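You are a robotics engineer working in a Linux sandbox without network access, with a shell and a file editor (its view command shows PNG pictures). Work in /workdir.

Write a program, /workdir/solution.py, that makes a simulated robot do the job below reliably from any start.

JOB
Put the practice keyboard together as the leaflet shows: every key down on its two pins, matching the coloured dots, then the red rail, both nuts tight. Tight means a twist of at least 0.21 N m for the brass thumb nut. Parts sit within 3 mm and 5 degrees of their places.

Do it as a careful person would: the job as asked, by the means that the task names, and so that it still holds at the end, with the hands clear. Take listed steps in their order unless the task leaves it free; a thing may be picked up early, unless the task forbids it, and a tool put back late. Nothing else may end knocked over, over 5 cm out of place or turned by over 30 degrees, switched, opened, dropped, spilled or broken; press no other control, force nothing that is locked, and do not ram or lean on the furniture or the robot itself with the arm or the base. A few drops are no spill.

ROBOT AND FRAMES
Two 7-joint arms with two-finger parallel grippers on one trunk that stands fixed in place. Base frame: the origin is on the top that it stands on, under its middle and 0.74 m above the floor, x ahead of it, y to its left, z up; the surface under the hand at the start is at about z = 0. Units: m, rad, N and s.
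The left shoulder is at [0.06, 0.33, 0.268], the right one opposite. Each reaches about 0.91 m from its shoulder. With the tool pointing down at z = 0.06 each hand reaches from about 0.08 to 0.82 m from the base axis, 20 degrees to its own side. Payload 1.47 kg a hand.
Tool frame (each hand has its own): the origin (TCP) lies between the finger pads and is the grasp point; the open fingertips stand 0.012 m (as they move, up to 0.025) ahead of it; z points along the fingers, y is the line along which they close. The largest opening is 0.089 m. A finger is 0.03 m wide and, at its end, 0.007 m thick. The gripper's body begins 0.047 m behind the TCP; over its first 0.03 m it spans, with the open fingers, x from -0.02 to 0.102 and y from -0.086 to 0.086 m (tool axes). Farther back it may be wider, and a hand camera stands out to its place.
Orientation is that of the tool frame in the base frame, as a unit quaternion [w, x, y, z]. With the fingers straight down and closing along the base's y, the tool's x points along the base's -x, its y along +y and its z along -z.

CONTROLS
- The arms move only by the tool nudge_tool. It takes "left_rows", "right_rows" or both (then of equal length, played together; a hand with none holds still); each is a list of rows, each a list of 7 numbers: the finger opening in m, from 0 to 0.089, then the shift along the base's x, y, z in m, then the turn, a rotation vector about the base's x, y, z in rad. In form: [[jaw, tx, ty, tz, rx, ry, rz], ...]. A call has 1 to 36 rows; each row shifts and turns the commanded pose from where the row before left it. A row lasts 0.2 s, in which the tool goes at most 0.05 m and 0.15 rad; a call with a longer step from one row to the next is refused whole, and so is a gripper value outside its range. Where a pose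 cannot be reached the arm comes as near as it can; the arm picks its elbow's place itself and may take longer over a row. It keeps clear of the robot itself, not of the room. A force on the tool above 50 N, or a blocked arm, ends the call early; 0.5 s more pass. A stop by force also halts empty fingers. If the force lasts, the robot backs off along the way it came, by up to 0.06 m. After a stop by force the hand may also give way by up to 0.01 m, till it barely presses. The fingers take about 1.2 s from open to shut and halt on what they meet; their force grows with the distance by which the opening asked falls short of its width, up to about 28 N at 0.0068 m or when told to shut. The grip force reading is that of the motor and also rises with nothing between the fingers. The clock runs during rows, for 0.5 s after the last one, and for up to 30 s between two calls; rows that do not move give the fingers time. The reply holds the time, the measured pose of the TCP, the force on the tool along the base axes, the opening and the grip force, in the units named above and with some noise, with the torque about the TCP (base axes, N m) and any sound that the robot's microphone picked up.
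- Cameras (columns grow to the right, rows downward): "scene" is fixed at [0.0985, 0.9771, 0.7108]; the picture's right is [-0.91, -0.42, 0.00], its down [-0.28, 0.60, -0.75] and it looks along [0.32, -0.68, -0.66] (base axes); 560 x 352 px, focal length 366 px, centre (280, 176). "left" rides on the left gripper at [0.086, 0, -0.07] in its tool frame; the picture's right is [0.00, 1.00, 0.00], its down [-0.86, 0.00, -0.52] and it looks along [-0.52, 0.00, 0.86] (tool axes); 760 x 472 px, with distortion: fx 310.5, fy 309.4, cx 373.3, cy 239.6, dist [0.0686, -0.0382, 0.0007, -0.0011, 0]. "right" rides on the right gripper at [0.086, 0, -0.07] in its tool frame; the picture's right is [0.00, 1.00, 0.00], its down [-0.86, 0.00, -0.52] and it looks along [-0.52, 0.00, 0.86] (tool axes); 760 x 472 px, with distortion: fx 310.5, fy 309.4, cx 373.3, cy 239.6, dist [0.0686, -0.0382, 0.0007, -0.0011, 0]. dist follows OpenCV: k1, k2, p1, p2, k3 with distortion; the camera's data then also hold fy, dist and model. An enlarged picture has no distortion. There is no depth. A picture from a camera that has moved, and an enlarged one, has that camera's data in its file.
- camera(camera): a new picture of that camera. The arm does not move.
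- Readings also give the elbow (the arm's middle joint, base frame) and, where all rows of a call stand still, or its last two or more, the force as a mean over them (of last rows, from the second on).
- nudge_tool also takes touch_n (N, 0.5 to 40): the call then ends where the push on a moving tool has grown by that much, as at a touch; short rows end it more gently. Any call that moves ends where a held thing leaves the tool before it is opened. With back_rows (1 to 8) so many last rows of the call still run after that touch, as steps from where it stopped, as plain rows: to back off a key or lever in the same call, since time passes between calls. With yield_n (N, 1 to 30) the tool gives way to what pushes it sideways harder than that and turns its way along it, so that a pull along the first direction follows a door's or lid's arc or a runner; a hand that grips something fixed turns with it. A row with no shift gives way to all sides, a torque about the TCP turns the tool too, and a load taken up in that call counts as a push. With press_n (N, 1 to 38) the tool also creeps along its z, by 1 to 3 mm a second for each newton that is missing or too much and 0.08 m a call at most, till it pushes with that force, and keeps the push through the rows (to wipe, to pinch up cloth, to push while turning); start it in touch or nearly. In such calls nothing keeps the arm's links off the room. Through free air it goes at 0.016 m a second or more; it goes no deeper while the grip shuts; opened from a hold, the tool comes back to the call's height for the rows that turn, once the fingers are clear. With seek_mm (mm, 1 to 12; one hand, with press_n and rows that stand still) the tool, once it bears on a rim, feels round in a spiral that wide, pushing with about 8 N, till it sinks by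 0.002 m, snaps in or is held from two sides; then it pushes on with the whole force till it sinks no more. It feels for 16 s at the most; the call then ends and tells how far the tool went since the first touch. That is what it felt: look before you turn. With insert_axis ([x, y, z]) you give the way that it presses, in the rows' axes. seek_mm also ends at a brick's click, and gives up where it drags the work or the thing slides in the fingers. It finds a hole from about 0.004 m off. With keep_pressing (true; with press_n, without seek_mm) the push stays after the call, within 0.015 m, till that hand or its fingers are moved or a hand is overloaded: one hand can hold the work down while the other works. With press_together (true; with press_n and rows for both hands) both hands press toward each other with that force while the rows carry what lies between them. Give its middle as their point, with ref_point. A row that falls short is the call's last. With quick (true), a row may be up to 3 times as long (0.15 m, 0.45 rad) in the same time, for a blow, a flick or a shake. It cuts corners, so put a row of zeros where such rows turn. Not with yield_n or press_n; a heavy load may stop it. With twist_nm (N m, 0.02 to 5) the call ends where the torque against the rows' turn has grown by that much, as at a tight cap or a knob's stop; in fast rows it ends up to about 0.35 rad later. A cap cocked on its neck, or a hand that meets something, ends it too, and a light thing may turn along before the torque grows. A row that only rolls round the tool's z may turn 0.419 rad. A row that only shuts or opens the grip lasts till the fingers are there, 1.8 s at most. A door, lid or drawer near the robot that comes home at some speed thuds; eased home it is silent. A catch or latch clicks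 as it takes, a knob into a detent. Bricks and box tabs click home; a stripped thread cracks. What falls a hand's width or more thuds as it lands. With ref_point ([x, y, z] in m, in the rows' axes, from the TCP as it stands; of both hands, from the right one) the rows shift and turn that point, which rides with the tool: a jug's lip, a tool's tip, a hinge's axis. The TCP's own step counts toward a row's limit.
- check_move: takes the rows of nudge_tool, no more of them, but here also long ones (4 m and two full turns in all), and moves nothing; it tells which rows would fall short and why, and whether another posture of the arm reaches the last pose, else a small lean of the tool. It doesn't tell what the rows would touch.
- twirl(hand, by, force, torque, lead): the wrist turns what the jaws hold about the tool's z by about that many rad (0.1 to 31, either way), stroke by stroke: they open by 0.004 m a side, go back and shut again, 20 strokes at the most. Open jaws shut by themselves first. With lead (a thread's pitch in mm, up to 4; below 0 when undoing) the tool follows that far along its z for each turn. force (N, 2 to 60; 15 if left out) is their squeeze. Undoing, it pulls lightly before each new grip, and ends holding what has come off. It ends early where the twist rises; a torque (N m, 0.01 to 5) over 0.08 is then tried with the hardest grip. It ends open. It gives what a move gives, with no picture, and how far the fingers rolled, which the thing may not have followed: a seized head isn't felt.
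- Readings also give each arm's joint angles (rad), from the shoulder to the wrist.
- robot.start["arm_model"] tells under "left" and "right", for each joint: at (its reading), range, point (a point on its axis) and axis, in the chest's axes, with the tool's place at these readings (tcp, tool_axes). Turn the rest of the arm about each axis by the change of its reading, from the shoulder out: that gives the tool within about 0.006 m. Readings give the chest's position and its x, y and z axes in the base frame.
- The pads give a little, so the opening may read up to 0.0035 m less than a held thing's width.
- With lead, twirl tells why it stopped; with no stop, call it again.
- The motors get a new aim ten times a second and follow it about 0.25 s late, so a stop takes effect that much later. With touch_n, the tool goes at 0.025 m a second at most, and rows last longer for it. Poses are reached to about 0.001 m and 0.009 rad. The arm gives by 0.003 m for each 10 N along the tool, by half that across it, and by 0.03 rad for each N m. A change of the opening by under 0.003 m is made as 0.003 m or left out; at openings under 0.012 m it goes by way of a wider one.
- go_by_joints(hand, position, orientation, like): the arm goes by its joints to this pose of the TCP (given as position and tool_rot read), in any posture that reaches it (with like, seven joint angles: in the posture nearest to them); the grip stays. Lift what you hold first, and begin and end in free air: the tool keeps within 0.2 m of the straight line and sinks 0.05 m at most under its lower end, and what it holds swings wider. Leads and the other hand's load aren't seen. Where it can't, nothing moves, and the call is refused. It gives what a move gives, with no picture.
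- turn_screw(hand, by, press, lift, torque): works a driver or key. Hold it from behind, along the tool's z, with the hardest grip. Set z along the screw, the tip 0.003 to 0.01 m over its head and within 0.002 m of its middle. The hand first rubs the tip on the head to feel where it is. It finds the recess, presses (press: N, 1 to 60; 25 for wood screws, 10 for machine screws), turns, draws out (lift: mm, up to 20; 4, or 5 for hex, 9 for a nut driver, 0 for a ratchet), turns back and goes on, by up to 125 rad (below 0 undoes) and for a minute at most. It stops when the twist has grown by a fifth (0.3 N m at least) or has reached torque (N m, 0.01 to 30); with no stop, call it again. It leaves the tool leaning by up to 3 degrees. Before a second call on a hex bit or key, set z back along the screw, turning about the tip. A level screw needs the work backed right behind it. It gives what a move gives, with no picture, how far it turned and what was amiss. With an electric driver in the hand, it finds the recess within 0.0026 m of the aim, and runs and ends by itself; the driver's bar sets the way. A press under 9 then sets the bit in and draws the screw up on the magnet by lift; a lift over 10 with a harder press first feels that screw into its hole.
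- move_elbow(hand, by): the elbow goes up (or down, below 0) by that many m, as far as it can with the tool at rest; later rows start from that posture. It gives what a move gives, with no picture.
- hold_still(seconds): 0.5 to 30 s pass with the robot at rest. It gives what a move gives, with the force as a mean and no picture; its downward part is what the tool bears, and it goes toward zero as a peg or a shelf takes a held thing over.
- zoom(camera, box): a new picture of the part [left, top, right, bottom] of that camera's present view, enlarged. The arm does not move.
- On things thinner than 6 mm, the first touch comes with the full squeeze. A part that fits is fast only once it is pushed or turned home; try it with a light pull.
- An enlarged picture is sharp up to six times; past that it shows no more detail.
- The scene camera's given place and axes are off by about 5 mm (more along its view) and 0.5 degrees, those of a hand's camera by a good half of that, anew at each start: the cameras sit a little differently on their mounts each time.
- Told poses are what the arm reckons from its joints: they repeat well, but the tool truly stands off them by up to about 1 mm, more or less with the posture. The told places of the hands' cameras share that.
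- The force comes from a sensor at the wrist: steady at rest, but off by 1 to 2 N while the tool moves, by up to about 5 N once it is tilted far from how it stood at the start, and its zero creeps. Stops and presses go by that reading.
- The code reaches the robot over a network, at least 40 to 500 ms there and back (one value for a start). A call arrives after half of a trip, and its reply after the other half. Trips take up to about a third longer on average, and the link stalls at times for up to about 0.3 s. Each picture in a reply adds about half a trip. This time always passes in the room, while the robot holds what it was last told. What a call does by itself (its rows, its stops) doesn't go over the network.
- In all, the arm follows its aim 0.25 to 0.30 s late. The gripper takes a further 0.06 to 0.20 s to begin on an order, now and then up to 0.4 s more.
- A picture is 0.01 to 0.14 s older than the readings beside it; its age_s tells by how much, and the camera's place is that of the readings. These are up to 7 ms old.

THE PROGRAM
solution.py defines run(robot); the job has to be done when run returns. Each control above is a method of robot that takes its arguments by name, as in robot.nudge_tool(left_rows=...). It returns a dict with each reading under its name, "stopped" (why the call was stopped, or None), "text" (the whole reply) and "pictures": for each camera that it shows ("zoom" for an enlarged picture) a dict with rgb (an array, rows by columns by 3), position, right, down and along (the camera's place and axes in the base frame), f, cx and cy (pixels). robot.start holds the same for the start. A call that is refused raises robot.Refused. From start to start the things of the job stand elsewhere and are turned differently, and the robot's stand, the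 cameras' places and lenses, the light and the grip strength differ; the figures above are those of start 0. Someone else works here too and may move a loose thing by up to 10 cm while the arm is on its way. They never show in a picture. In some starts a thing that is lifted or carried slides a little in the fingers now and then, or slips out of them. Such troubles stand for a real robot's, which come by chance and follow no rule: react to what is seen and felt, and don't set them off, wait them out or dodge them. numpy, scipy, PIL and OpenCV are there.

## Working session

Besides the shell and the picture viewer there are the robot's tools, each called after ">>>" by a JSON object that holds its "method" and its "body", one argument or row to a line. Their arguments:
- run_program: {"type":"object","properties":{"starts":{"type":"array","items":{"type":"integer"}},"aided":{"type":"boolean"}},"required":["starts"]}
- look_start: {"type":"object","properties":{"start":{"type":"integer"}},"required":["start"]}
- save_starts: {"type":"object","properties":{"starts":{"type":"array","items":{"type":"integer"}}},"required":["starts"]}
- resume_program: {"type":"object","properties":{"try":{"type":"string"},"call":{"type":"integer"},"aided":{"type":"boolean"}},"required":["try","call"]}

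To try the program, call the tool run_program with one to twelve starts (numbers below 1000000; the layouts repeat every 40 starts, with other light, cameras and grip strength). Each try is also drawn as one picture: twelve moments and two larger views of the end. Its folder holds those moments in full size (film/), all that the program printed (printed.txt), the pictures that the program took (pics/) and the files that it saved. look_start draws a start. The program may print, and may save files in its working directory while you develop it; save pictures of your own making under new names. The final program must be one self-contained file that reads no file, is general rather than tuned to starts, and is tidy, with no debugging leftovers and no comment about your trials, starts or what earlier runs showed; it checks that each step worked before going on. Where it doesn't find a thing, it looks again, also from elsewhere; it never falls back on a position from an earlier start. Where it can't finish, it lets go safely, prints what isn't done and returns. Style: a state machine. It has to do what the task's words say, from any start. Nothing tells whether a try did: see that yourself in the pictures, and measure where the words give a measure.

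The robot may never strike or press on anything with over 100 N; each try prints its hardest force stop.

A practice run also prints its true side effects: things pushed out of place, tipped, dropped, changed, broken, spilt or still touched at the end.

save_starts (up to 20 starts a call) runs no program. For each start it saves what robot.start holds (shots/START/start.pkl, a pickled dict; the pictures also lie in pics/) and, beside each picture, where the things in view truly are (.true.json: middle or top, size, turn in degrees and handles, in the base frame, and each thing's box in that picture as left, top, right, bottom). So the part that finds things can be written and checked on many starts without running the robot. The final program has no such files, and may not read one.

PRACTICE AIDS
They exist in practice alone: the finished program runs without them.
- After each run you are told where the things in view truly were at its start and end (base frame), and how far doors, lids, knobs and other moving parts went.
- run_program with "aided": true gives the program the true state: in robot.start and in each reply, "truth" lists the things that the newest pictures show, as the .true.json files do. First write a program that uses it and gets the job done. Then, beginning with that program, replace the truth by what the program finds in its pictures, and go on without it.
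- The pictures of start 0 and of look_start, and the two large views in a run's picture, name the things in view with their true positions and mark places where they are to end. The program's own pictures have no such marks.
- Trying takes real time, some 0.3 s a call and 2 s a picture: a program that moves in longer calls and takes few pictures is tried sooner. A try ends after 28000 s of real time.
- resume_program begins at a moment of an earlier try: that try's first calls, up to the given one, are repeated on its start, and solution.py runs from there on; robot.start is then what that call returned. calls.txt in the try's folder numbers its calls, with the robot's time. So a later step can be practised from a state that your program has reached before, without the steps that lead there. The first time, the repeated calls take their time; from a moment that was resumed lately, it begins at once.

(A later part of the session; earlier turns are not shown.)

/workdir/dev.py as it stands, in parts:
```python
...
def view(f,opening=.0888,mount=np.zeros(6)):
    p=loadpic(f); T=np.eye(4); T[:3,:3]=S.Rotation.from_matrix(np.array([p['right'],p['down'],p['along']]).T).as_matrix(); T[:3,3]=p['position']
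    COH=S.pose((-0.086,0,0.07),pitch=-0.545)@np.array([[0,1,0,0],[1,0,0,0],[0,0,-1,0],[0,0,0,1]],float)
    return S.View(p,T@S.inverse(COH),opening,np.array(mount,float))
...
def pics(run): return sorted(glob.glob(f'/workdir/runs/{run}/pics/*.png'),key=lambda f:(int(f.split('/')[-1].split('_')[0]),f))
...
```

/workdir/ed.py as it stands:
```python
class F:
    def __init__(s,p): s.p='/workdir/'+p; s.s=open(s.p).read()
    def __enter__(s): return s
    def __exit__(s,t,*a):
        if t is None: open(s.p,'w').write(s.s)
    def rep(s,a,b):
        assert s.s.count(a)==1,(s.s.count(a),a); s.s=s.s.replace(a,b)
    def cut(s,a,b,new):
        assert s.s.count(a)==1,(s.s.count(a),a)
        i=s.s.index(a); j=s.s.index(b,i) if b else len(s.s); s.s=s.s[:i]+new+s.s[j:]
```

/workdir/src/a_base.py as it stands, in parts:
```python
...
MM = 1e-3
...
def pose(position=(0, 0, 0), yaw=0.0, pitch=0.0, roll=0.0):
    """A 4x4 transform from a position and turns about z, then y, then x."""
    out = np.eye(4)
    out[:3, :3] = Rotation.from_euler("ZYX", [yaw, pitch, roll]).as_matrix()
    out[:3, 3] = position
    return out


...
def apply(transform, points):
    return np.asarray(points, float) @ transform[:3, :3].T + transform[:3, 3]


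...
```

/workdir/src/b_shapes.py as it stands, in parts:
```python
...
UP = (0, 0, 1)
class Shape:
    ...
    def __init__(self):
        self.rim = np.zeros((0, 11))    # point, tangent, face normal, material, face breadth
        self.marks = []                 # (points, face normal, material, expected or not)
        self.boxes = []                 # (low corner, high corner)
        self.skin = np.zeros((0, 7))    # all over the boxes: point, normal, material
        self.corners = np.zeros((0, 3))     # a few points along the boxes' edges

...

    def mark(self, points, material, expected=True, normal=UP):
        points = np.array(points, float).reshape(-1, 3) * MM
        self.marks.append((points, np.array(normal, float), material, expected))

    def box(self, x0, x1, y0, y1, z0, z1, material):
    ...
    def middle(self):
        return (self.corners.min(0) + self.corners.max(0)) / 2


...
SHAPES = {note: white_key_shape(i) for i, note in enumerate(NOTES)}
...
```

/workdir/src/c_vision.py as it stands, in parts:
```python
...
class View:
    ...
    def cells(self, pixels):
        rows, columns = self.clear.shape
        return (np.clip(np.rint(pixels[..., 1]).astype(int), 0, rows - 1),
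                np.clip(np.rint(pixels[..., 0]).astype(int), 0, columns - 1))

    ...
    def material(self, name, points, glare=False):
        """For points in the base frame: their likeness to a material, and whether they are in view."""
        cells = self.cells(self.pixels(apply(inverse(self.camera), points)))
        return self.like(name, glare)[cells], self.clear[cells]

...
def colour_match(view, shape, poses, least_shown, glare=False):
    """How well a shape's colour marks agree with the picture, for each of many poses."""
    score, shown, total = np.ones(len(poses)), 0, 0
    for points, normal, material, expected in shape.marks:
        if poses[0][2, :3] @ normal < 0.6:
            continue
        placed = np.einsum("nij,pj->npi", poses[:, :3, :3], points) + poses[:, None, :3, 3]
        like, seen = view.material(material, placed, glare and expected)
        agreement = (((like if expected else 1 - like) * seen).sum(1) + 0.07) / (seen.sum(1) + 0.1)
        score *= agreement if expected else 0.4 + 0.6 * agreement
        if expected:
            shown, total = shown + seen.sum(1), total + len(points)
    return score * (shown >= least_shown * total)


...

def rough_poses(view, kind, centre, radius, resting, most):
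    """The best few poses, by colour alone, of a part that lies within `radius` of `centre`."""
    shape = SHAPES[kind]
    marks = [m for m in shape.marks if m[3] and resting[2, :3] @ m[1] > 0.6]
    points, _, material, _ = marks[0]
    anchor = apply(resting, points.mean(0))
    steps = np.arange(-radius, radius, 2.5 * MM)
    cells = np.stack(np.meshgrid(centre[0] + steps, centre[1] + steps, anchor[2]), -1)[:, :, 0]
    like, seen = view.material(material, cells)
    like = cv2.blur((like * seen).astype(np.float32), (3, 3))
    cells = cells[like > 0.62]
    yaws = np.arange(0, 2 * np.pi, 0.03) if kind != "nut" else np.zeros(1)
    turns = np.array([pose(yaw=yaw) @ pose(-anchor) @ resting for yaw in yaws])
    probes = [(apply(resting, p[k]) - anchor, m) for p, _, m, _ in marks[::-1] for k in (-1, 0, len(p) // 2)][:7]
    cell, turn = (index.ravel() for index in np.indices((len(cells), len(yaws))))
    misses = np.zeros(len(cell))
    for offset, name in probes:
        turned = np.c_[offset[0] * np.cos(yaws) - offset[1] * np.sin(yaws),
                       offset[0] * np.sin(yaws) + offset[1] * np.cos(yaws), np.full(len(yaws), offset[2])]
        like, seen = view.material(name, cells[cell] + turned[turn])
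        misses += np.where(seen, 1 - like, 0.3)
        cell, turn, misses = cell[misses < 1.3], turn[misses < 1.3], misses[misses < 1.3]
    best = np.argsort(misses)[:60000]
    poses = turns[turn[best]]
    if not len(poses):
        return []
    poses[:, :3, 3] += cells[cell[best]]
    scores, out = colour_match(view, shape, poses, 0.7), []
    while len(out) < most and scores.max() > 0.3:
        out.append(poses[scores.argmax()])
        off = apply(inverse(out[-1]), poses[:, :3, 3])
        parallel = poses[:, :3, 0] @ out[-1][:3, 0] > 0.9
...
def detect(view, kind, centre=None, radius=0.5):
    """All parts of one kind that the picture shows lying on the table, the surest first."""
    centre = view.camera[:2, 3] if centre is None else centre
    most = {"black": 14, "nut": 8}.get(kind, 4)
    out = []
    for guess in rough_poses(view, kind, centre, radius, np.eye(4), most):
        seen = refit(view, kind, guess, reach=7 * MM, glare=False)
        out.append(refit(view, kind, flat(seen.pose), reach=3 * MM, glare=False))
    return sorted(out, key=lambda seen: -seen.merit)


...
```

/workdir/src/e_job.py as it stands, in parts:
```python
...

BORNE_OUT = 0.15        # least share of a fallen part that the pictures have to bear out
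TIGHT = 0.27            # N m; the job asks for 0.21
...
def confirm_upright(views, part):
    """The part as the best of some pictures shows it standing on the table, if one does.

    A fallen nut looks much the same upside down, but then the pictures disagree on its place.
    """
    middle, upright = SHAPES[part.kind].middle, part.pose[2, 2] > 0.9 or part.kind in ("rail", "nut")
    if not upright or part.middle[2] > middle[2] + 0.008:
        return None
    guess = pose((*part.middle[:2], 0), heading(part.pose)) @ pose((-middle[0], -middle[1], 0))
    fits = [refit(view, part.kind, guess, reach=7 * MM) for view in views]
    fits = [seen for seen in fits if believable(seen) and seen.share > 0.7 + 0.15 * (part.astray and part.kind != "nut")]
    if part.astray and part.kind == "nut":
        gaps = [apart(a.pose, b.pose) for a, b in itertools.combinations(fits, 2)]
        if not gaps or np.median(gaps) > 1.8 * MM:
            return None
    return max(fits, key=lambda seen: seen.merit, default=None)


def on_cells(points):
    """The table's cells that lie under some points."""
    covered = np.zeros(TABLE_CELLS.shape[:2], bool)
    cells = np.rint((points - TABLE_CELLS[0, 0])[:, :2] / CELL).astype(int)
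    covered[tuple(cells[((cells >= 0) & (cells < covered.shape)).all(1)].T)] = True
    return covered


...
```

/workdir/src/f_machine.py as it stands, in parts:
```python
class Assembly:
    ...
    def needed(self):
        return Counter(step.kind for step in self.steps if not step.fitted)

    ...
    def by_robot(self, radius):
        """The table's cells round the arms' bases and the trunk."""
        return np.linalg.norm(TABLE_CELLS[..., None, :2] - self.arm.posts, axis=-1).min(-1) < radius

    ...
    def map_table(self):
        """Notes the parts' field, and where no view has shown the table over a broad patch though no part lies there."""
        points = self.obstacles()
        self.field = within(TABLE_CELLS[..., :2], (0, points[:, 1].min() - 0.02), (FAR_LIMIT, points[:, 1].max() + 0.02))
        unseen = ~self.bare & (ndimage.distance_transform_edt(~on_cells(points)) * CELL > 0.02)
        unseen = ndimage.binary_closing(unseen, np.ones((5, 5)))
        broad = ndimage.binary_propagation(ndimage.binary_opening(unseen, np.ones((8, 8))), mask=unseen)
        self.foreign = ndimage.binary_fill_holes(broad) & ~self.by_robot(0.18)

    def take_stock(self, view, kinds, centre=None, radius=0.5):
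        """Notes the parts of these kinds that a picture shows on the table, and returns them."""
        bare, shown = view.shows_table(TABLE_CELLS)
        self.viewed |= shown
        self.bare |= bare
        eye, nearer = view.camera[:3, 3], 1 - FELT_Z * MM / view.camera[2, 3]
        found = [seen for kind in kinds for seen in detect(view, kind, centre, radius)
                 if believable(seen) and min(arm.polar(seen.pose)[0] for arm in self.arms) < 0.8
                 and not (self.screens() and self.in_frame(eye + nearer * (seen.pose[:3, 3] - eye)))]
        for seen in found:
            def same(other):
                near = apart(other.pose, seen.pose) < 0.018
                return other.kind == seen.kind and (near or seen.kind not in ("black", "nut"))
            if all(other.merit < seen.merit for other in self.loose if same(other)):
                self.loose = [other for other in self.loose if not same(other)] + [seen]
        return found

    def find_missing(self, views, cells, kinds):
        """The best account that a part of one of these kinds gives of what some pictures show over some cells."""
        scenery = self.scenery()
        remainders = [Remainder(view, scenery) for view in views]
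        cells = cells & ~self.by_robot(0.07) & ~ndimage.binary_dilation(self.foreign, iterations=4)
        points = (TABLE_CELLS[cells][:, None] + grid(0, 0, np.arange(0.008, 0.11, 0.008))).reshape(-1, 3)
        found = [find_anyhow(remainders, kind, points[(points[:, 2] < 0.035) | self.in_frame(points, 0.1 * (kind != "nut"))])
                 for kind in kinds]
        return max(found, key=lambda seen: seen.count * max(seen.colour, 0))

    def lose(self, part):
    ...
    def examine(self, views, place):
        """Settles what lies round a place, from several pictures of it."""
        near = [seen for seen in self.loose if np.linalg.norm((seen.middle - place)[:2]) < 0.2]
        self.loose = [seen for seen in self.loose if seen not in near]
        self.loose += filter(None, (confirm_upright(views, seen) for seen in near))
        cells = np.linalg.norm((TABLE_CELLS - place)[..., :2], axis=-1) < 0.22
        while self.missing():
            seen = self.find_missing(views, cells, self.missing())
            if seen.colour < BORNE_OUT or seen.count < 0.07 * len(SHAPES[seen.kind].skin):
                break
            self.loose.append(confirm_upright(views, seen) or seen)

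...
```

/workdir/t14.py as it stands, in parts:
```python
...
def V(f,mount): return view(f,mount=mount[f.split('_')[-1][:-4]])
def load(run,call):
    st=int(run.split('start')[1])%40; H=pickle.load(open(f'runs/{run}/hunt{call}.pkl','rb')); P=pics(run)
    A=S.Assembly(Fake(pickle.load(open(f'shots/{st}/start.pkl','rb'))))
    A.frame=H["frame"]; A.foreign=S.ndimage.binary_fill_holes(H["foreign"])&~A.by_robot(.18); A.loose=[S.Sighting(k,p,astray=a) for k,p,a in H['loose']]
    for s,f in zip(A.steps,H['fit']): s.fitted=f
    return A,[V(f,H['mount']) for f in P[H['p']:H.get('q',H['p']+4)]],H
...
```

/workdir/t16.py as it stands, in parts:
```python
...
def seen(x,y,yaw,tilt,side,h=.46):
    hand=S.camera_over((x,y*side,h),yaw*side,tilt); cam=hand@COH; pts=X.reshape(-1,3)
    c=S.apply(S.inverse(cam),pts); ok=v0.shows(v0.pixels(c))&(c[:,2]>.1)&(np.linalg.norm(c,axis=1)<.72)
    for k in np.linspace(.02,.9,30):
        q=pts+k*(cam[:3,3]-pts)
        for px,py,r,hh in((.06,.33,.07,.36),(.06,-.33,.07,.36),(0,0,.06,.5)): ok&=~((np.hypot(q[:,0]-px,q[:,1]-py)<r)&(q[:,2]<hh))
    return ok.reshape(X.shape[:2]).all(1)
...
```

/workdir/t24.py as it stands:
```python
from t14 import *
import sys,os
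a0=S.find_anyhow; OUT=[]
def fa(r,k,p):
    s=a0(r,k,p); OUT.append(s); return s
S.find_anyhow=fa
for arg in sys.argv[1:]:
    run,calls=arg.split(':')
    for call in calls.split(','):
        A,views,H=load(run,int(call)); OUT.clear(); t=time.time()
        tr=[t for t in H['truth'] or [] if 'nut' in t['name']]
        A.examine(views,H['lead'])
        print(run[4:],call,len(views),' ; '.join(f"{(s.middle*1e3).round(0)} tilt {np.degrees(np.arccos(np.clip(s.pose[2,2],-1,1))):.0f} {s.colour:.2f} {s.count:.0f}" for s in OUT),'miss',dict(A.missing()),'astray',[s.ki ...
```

```bash
cd /workdir && cat > e1.py <<'EOF'
from ed import F
with F('src/e_job.py') as f:
    f.rep('''    middle, upright = SHAPES[part.kind].middle, part.pose[2, 2] > 0.9 or part.kind in ("rail", "nut")
    if not upright or part.middle[2] > middle[2] + 0.008:
''','''    middle = SHAPES[part.kind].middle
    if part.pose[2, 2] < {"rail": -1, "nut": -0.96}.get(part.kind, 0.9) or part.middle[2] > middle[2] + 0.008:
''')
with F('src/f_machine.py') as f:
    f.rep('''        cells = cells & ~self.by_robot(0.07) & ~ndimage.binary_dilation(self.foreign, iterations=4)
''','''        cells = cells & ~self.by_robot(0.07) & ~ndimage.binary_dilation(self.foreign, iterations=3)
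''')
    f.rep('''        return max(found, key=lambda seen: seen.count * max(seen.colour, 0))
''','''        for seen in found:
            seen.count *= (cells & on_cells(seen.middle[None])).any()
        return max(found, key=lambda seen: seen.count * max(seen.colour, 0))
''')
EOF
python3 e1.py; (python3 t24.py 029_start1:172,304,234,258 > v/o2.txt &  sed -i 's/A.foreign=S.ndimage.binary_fill_holes(H\["foreign"\])&~A.by_robot(.18);/A.foreign=S.ndimage.binary_fill_holes(H["foreign"])\&~A.by_robot(.18) if H["foreign"].shape==A.bare.shape else None;/' t14.py; ls runs/028_start*/hunt*pkl | sed 's/runs.028_//; s/.hunt/:/; s/.pkl//' | tr '\n' ' '; wait); cat v/o2.txt | cut -c1-150
```

```text
start0:1009 start0:1045 start0:1072 start0:1105 start0:1139 start0:1168 start0:1201 start0:1250 start0:1284 start0:1319 start0:1355 start0:156 start0:223 start0:291 start0:358 start0:373 start0:390 start0:458 start0:523 start0:687 start0:737 start0:777 start0:805 start0:948 start0:978 start2:183 start2:211 start2:233 start2:282 start2:311 start2:333 start2:367 start2:378 start2:398 start2:429 start2:438 start2:458 start2:478 start2:509 start2:53 start2:543 start2:554 start2:586 start2:75 start3:116 start3:145 start3:155 start3:219 start3:263 start3:346 start3:419 start3:429 start3:502 start3:531 start3:539 start3:654 start3:664 start3:737 start3:747 start8:129 start8:197 start8:283 start8:332 start8:488 start8:505 start8:591 start8:613 start8:644 start8:663 start8:685 start8:708 start8:731 start8:753 start8:776 start8:798 start8:820 start8:844 start8:866 start1 172 4 [ 17. 176.   9.] tilt 173 0.93 207 miss {} astray ['nut'] TRUE [([0.014, 0.177, 0.008], 180)] 6s
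start1 304 8 [ 446. -540.   12.] tilt 64 0.24 76 miss {} astray ['nut'] TRUE [([0.014, 0.177, 0.008], 180)] 10s
start1 234 8 [ 450. -542.   13.] tilt 90 0.09 27 miss {'nut': 1} astray [] TRUE [([0.014, 0.177, 0.008], 180)] 9s
start1 258 8 [ 447. -539.    7.] tilt 180 0.19 65 miss {} astray ['nut'] TRUE [([0.014, 0.177, 0.008], 180)] 9s
```

```bash
cd /workdir && cat > e1.py <<'EOF'
from ed import F
with F('src/e_job.py') as f:
    f.rep("BORNE_OUT = 0.15        # least share of a fallen part that the pictures have to bear out","BORNE_OUT = 0.15        # least share of a fallen part that the pictures have to bear out; twice that of a nut")
with F('src/f_machine.py') as f:
    f.rep("seen.colour < BORNE_OUT or",'seen.colour < BORNE_OUT * (1 + (seen.kind == "nut")) or')
    f.rep("ndimage.binary_fill_holes(broad) & ~self.by_robot(0.18)","(broad | ndimage.binary_closing(broad, np.ones((13, 13)))) & ~self.by_robot(0.18)")
EOF
python3 e1.py; sed -i 's/A.frame=S.flat(\[s for s in A.loose if s.kind==.dots.\]\[0\].pose)/A.frame=S.flat([s for s in A.loose if s.kind=="dots"][0].pose)/; s/if __name__==.__main__.:/if __name__=="__main__":/' t21.py; (python3 t21.py 028_start0:156,291,687,948,1009,1105 028_start2:53,183 > v/o1.txt; cp v/a.png v/b.png) & python3 t21.py 028_start3:116,219,419,654 028_start8:129,283,488,591 > v/o2.txt; wait; cat v/o1.txt v/o2.txt | cut -c1-130
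```

```text
start0 156 lead [0.39 0.25] {'G': 1} -> {} astray [] 7s
      G [393. 249.  12.] [-1. -0.  1.] 0.51 1309
start0 291 lead [0.3  0.54] {'B': 1} -> {} astray [] 6s
      B [303. 542.  12.] [-24.  -0.   3.] 0.58 1411
start0 687 lead [0.17 0.1 ] {'rail': 1} -> {} astray [] 6s
      rail [184. 101.  12.] [ 89.   0. -42.] 0.83 1685
start0 948 lead [0.5  0.22] {'nut': 1} -> {} astray ['nut'] 6s
      nut [501. 221.  13.] [-94.  88.   0.] 0.68 103
start0 1009 lead [0.5  0.22] {'nut': 1} -> {} astray ['nut'] 6s
      nut [500. 222.  14.] [ 90.  78. 180.] 0.71 86
start0 1105 lead [0.5  0.21] {'nut': 1} -> {} astray ['nut'] 5s
      nut [405. 180.  45.] [86. 78. -0.] 0.71 96
start2 53 lead [0.19 0.44] {'B': 1} -> {} astray [] 6s
      B [199. 442.  11.] [-5. -0.  1.] 0.54 1328
start2 183 lead [0.39 0.14] {'G': 1, 'B': 1} -> {'B': 1} astray [] 15s
      G [390. 139.  11.] [ 1. -0. -0.] 0.60 1487
      B [393. 145.  11.] [ 3. -0.  0.] 0.44 1079
      B [540. 151.  12.] [180.   2. 176.] -0.28 -349
start3 116 lead [0.33 0.01] {'E': 1} -> {} astray ['E'] 15s
      E [320.   7.  64.] [ 1. -6. 41.] 0.56 1549
      rail [161.  -5.  11.] [ 88.   0. -30.] 0.56 1009
      rail [161.  -5.   9.] [-92.   0.  12.] 0.63 1120
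start3 219 lead [ 0.34 -0.31] {'F': 1} -> {} astray [] 6s
      F [ 337. -300.   11.] [ 0.  0. -3.] 0.67 1710
start3 419 lead [ 0.31 -0.39] {'A': 1, 'black': 1} -> {'A': 1} astray [] 12s
      A [ 283. -385.   11.] [ 172.    1. -178.] -0.03 -51
      black [ 310. -390.   17.] [-8. -0. -0.] 0.79 1445
      A [ 341. -496.   11.] [  1.   0. 179.] -0.20 -0
start3 654 lead [ 0.31 -0.39] {'A': 1, 'black': 1} -> {'A': 1} astray [] 11s
      A [ 283. -385.   11.] [172.   1. 179.] 0.01 16
      black [ 309. -390.   17.] [-8.  0. -0.] 0.80 1483
      A [ 346. -496.   11.] [ -0.   0. 179.] -0.19 -0
start8 129 lead [0.28 0.05] {'E': 1} -> {} astray ['E'] 7s
      E [286.  64.  42.] [ -63.  -13. -100.] 0.80 1705
start8 283 lead [0.42 0.2 ] {'B': 1} -> {} astray ['top C', 'B'] 13s
      B [389. 202.  15.] [ 7.  0. 50.] 0.56 1477
      top C [389. 200.  11.] [9. 0. 1.] 0.61 1949
      B [402. 208.  23.] [-3.  5.  8.] 0.34 846
start8 488 lead [ 0.42 -0.05] {'black': 1} -> {} astray ['black'] 5s
      black [391. -68.  67.] [-10.  -5.  92.] 0.47 1040
start8 591 lead [ 0.23 -0.08] {'rail': 1} -> {} astray ['rail'] 5s
      rail [245. -86.  36.] [-16. -13. -47.] 0.69 1309
```

```bash
cd /workdir && cat > t23.py <<'EOF'
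from t14 import *
import resource,tracemalloc
def rss(): return resource.getrusage(resource.RUSAGE_SELF).ru_maxrss//1024
tracemalloc.start()
def pk(n): c,p=tracemalloc.get_traced_memory(); print(n,c>>20,p>>20,'rss',rss()); tracemalloc.reset_peak()
A,views,H=load('029_start0',200); pk('load')
A.examine(views,H['lead']); pk('examine')
P=pics('029_start0'); vs=[V(f,H['mount']) for f in P[18:28]]; A.loose=[]
for k in ['dots',*A.needed()]:
    for v in vs[:3]: A.take_stock(v,[k])
    pk(k)
A.loose=[s for s in A.loose if s.kind!='dots']; A.find_missing(vs,A.viewed,['nut']); pk('missing')
EOF
python3 t23.py | tr '\n' ';'
```

```text
load 38 43 rss 149;examine 60 207 rss 341;dots 104 130 rss 341;C 104 136 rss 341;D 104 127 rss 341;E 104 127 rss 341;F 104 127 rss 341;G 104 127 rss 341;A 104 127 rss 341;B 104 127 rss 341;top C 104 127 rss 341;black 104 368 rss 495;rail 104 133 rss 495;nut 104 127 rss 495;missing 104 273 rss 495;
```

```bash
cd /workdir && cat > e1.py <<'EOF'
from ed import F
with F('src/c_vision.py') as f:
    f.cut("    cell, turn = (index.ravel()","    poses = turns[turn[best]]",'''
    def sift(batch):
        cell, turn = (index.ravel() for index in np.meshgrid(batch, np.arange(len(yaws))))
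        misses = np.zeros(len(cell))
        for offset, name in probes:
            like, seen = view.material(name, cells[cell] + (turns[:, :3, :3] @ resting[:3, :3].T @ offset)[turn])
            misses += np.where(seen, 1 - like, 0.3)
            cell, turn, misses = cell[misses < 1.3], turn[misses < 1.3], misses[misses < 1.3]
        return cell, turn, misses

    batches = np.array_split(np.arange(len(cells)), len(cells) // 1000 + 1)
    cell, turn, misses = (np.concatenate(column) for column in zip(*map(sift, batches)))
    best = np.argsort(misses)[:60000]
''')
    # the resting pose is always the identity
    f.rep("def rough_poses(view, kind, centre, radius, resting, most):","def rough_poses(view, kind, centre, radius, most):")
    f.rep("if m[3] and resting[2, :3] @ m[1] > 0.6]","if m[3]]")
    f.rep("anchor = apply(resting, points.mean(0))","anchor = points.mean(0)")
    f.rep("pose(yaw=yaw) @ pose(-anchor) @ resting for","pose(yaw=yaw) @ pose(-anchor) for")
    f.rep("(apply(resting, p[k]) - anchor, m)","(p[k] - anchor, m)")
    f.rep("(turns[:, :3, :3] @ resting[:3, :3].T @ offset)[turn]","(turns[:, :3, :3] @ offset)[turn]")
    f.rep("centre, radius, np.eye(4), most)","centre, radius, most)")
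    f.rep("for points, normal, material, expected in shape.marks:\n        if poses[0][2, :3] @ normal < 0.6:\n            continue\n","for points, material, expected in shape.marks:\n")
    f.rep("marks = [m for m in shape.marks if m[3]]\n    points, _, material, _ = marks[0]\n","marks = [(points, material) for points, material, expected in shape.marks if expected]\n    points, material = marks[0]\n")
    f.rep("for p, _, m, _ in marks[::-1]","for p, m in marks[::-1]")
with F('src/b_shapes.py') as f:
    f.rep("# (points, face normal, material, expected or not)","# (points on top, material, expected or not)")
    f.rep('''    def mark(self, points, material, expected=True, normal=UP):
        points = np.array(points, float).reshape(-1, 3) * MM
        self.marks.append((points, np.array(normal, float), material, expected))
''','''    def mark(self, points, material, expected=True):
        self.marks.append((np.array(points, float) * MM, material, expected))
''')
EOF
python3 e1.py; python3 t23.py | tr '\n' ';'; cat summ.py; python3 dev.py x_log.py; python3 -c "import solution"
```

```text
load 38 43 rss 149;examine 60 207 rss 343;dots 104 130 rss 343;C 104 136 rss 343;D 104 127 rss 343;E 104 127 rss 343;F 104 127 rss 343;G 104 127 rss 343;A 104 127 rss 343;B 104 127 rss 343;top C 104 127 rss 343;black 104 245 rss 380;rail 104 134 rss 380;nut 104 127 rss 380;missing 104 273 rss 419;import sys,re,glob
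def summ(run,most=14):
    L=open(f'runs/{run}/log.txt').read().split('\n'); st=''; out=[]; last=None
    for n,l in enumerate(L):
        if l and l[0]!=' ': st=' '.join(l.split(' elbow')[0].split()[:1]+l.split(' elbow')[0].split()[5:])
        if l.startswith('      !') and 'move_elbow' in l: continue
        if l.startswith('      !') and 'as much as was asked' in l: continue
        if l.startswith('      !') and 'tighten' in st and 'twist' in l: continue
        if l.startswith(('      !','      ?')) or ('short' in l and 'CARRY' in l) or (l.startswith('    off') and 'CHOOSE' not in l):
            t=re.sub(r'nudge_tool |hand out of reach, approached as far as the arm can: row \d+ |\(1 is at the shoulder\)|stopped in ','',l.strip())
            if 'short' in l and 'CARRY' in l: t=t[t.index('held'):]
            key=(st.split()[0],re.sub(r'[-\d. ]+','',t)[:50])
            if key!=last and key not in [o[0] for o in out[-3:]] or 'left the' in t: out.append((key,f'{n+1} {st}: {t[:190]}'))
            last=key
    print('==',run)
    for k,o in out[:most]: print('  ',o)
for r in sys.argv[1:]:
    for d in sorted(glob.glob(f'runs/{r}*')): summ(d[5:])
```

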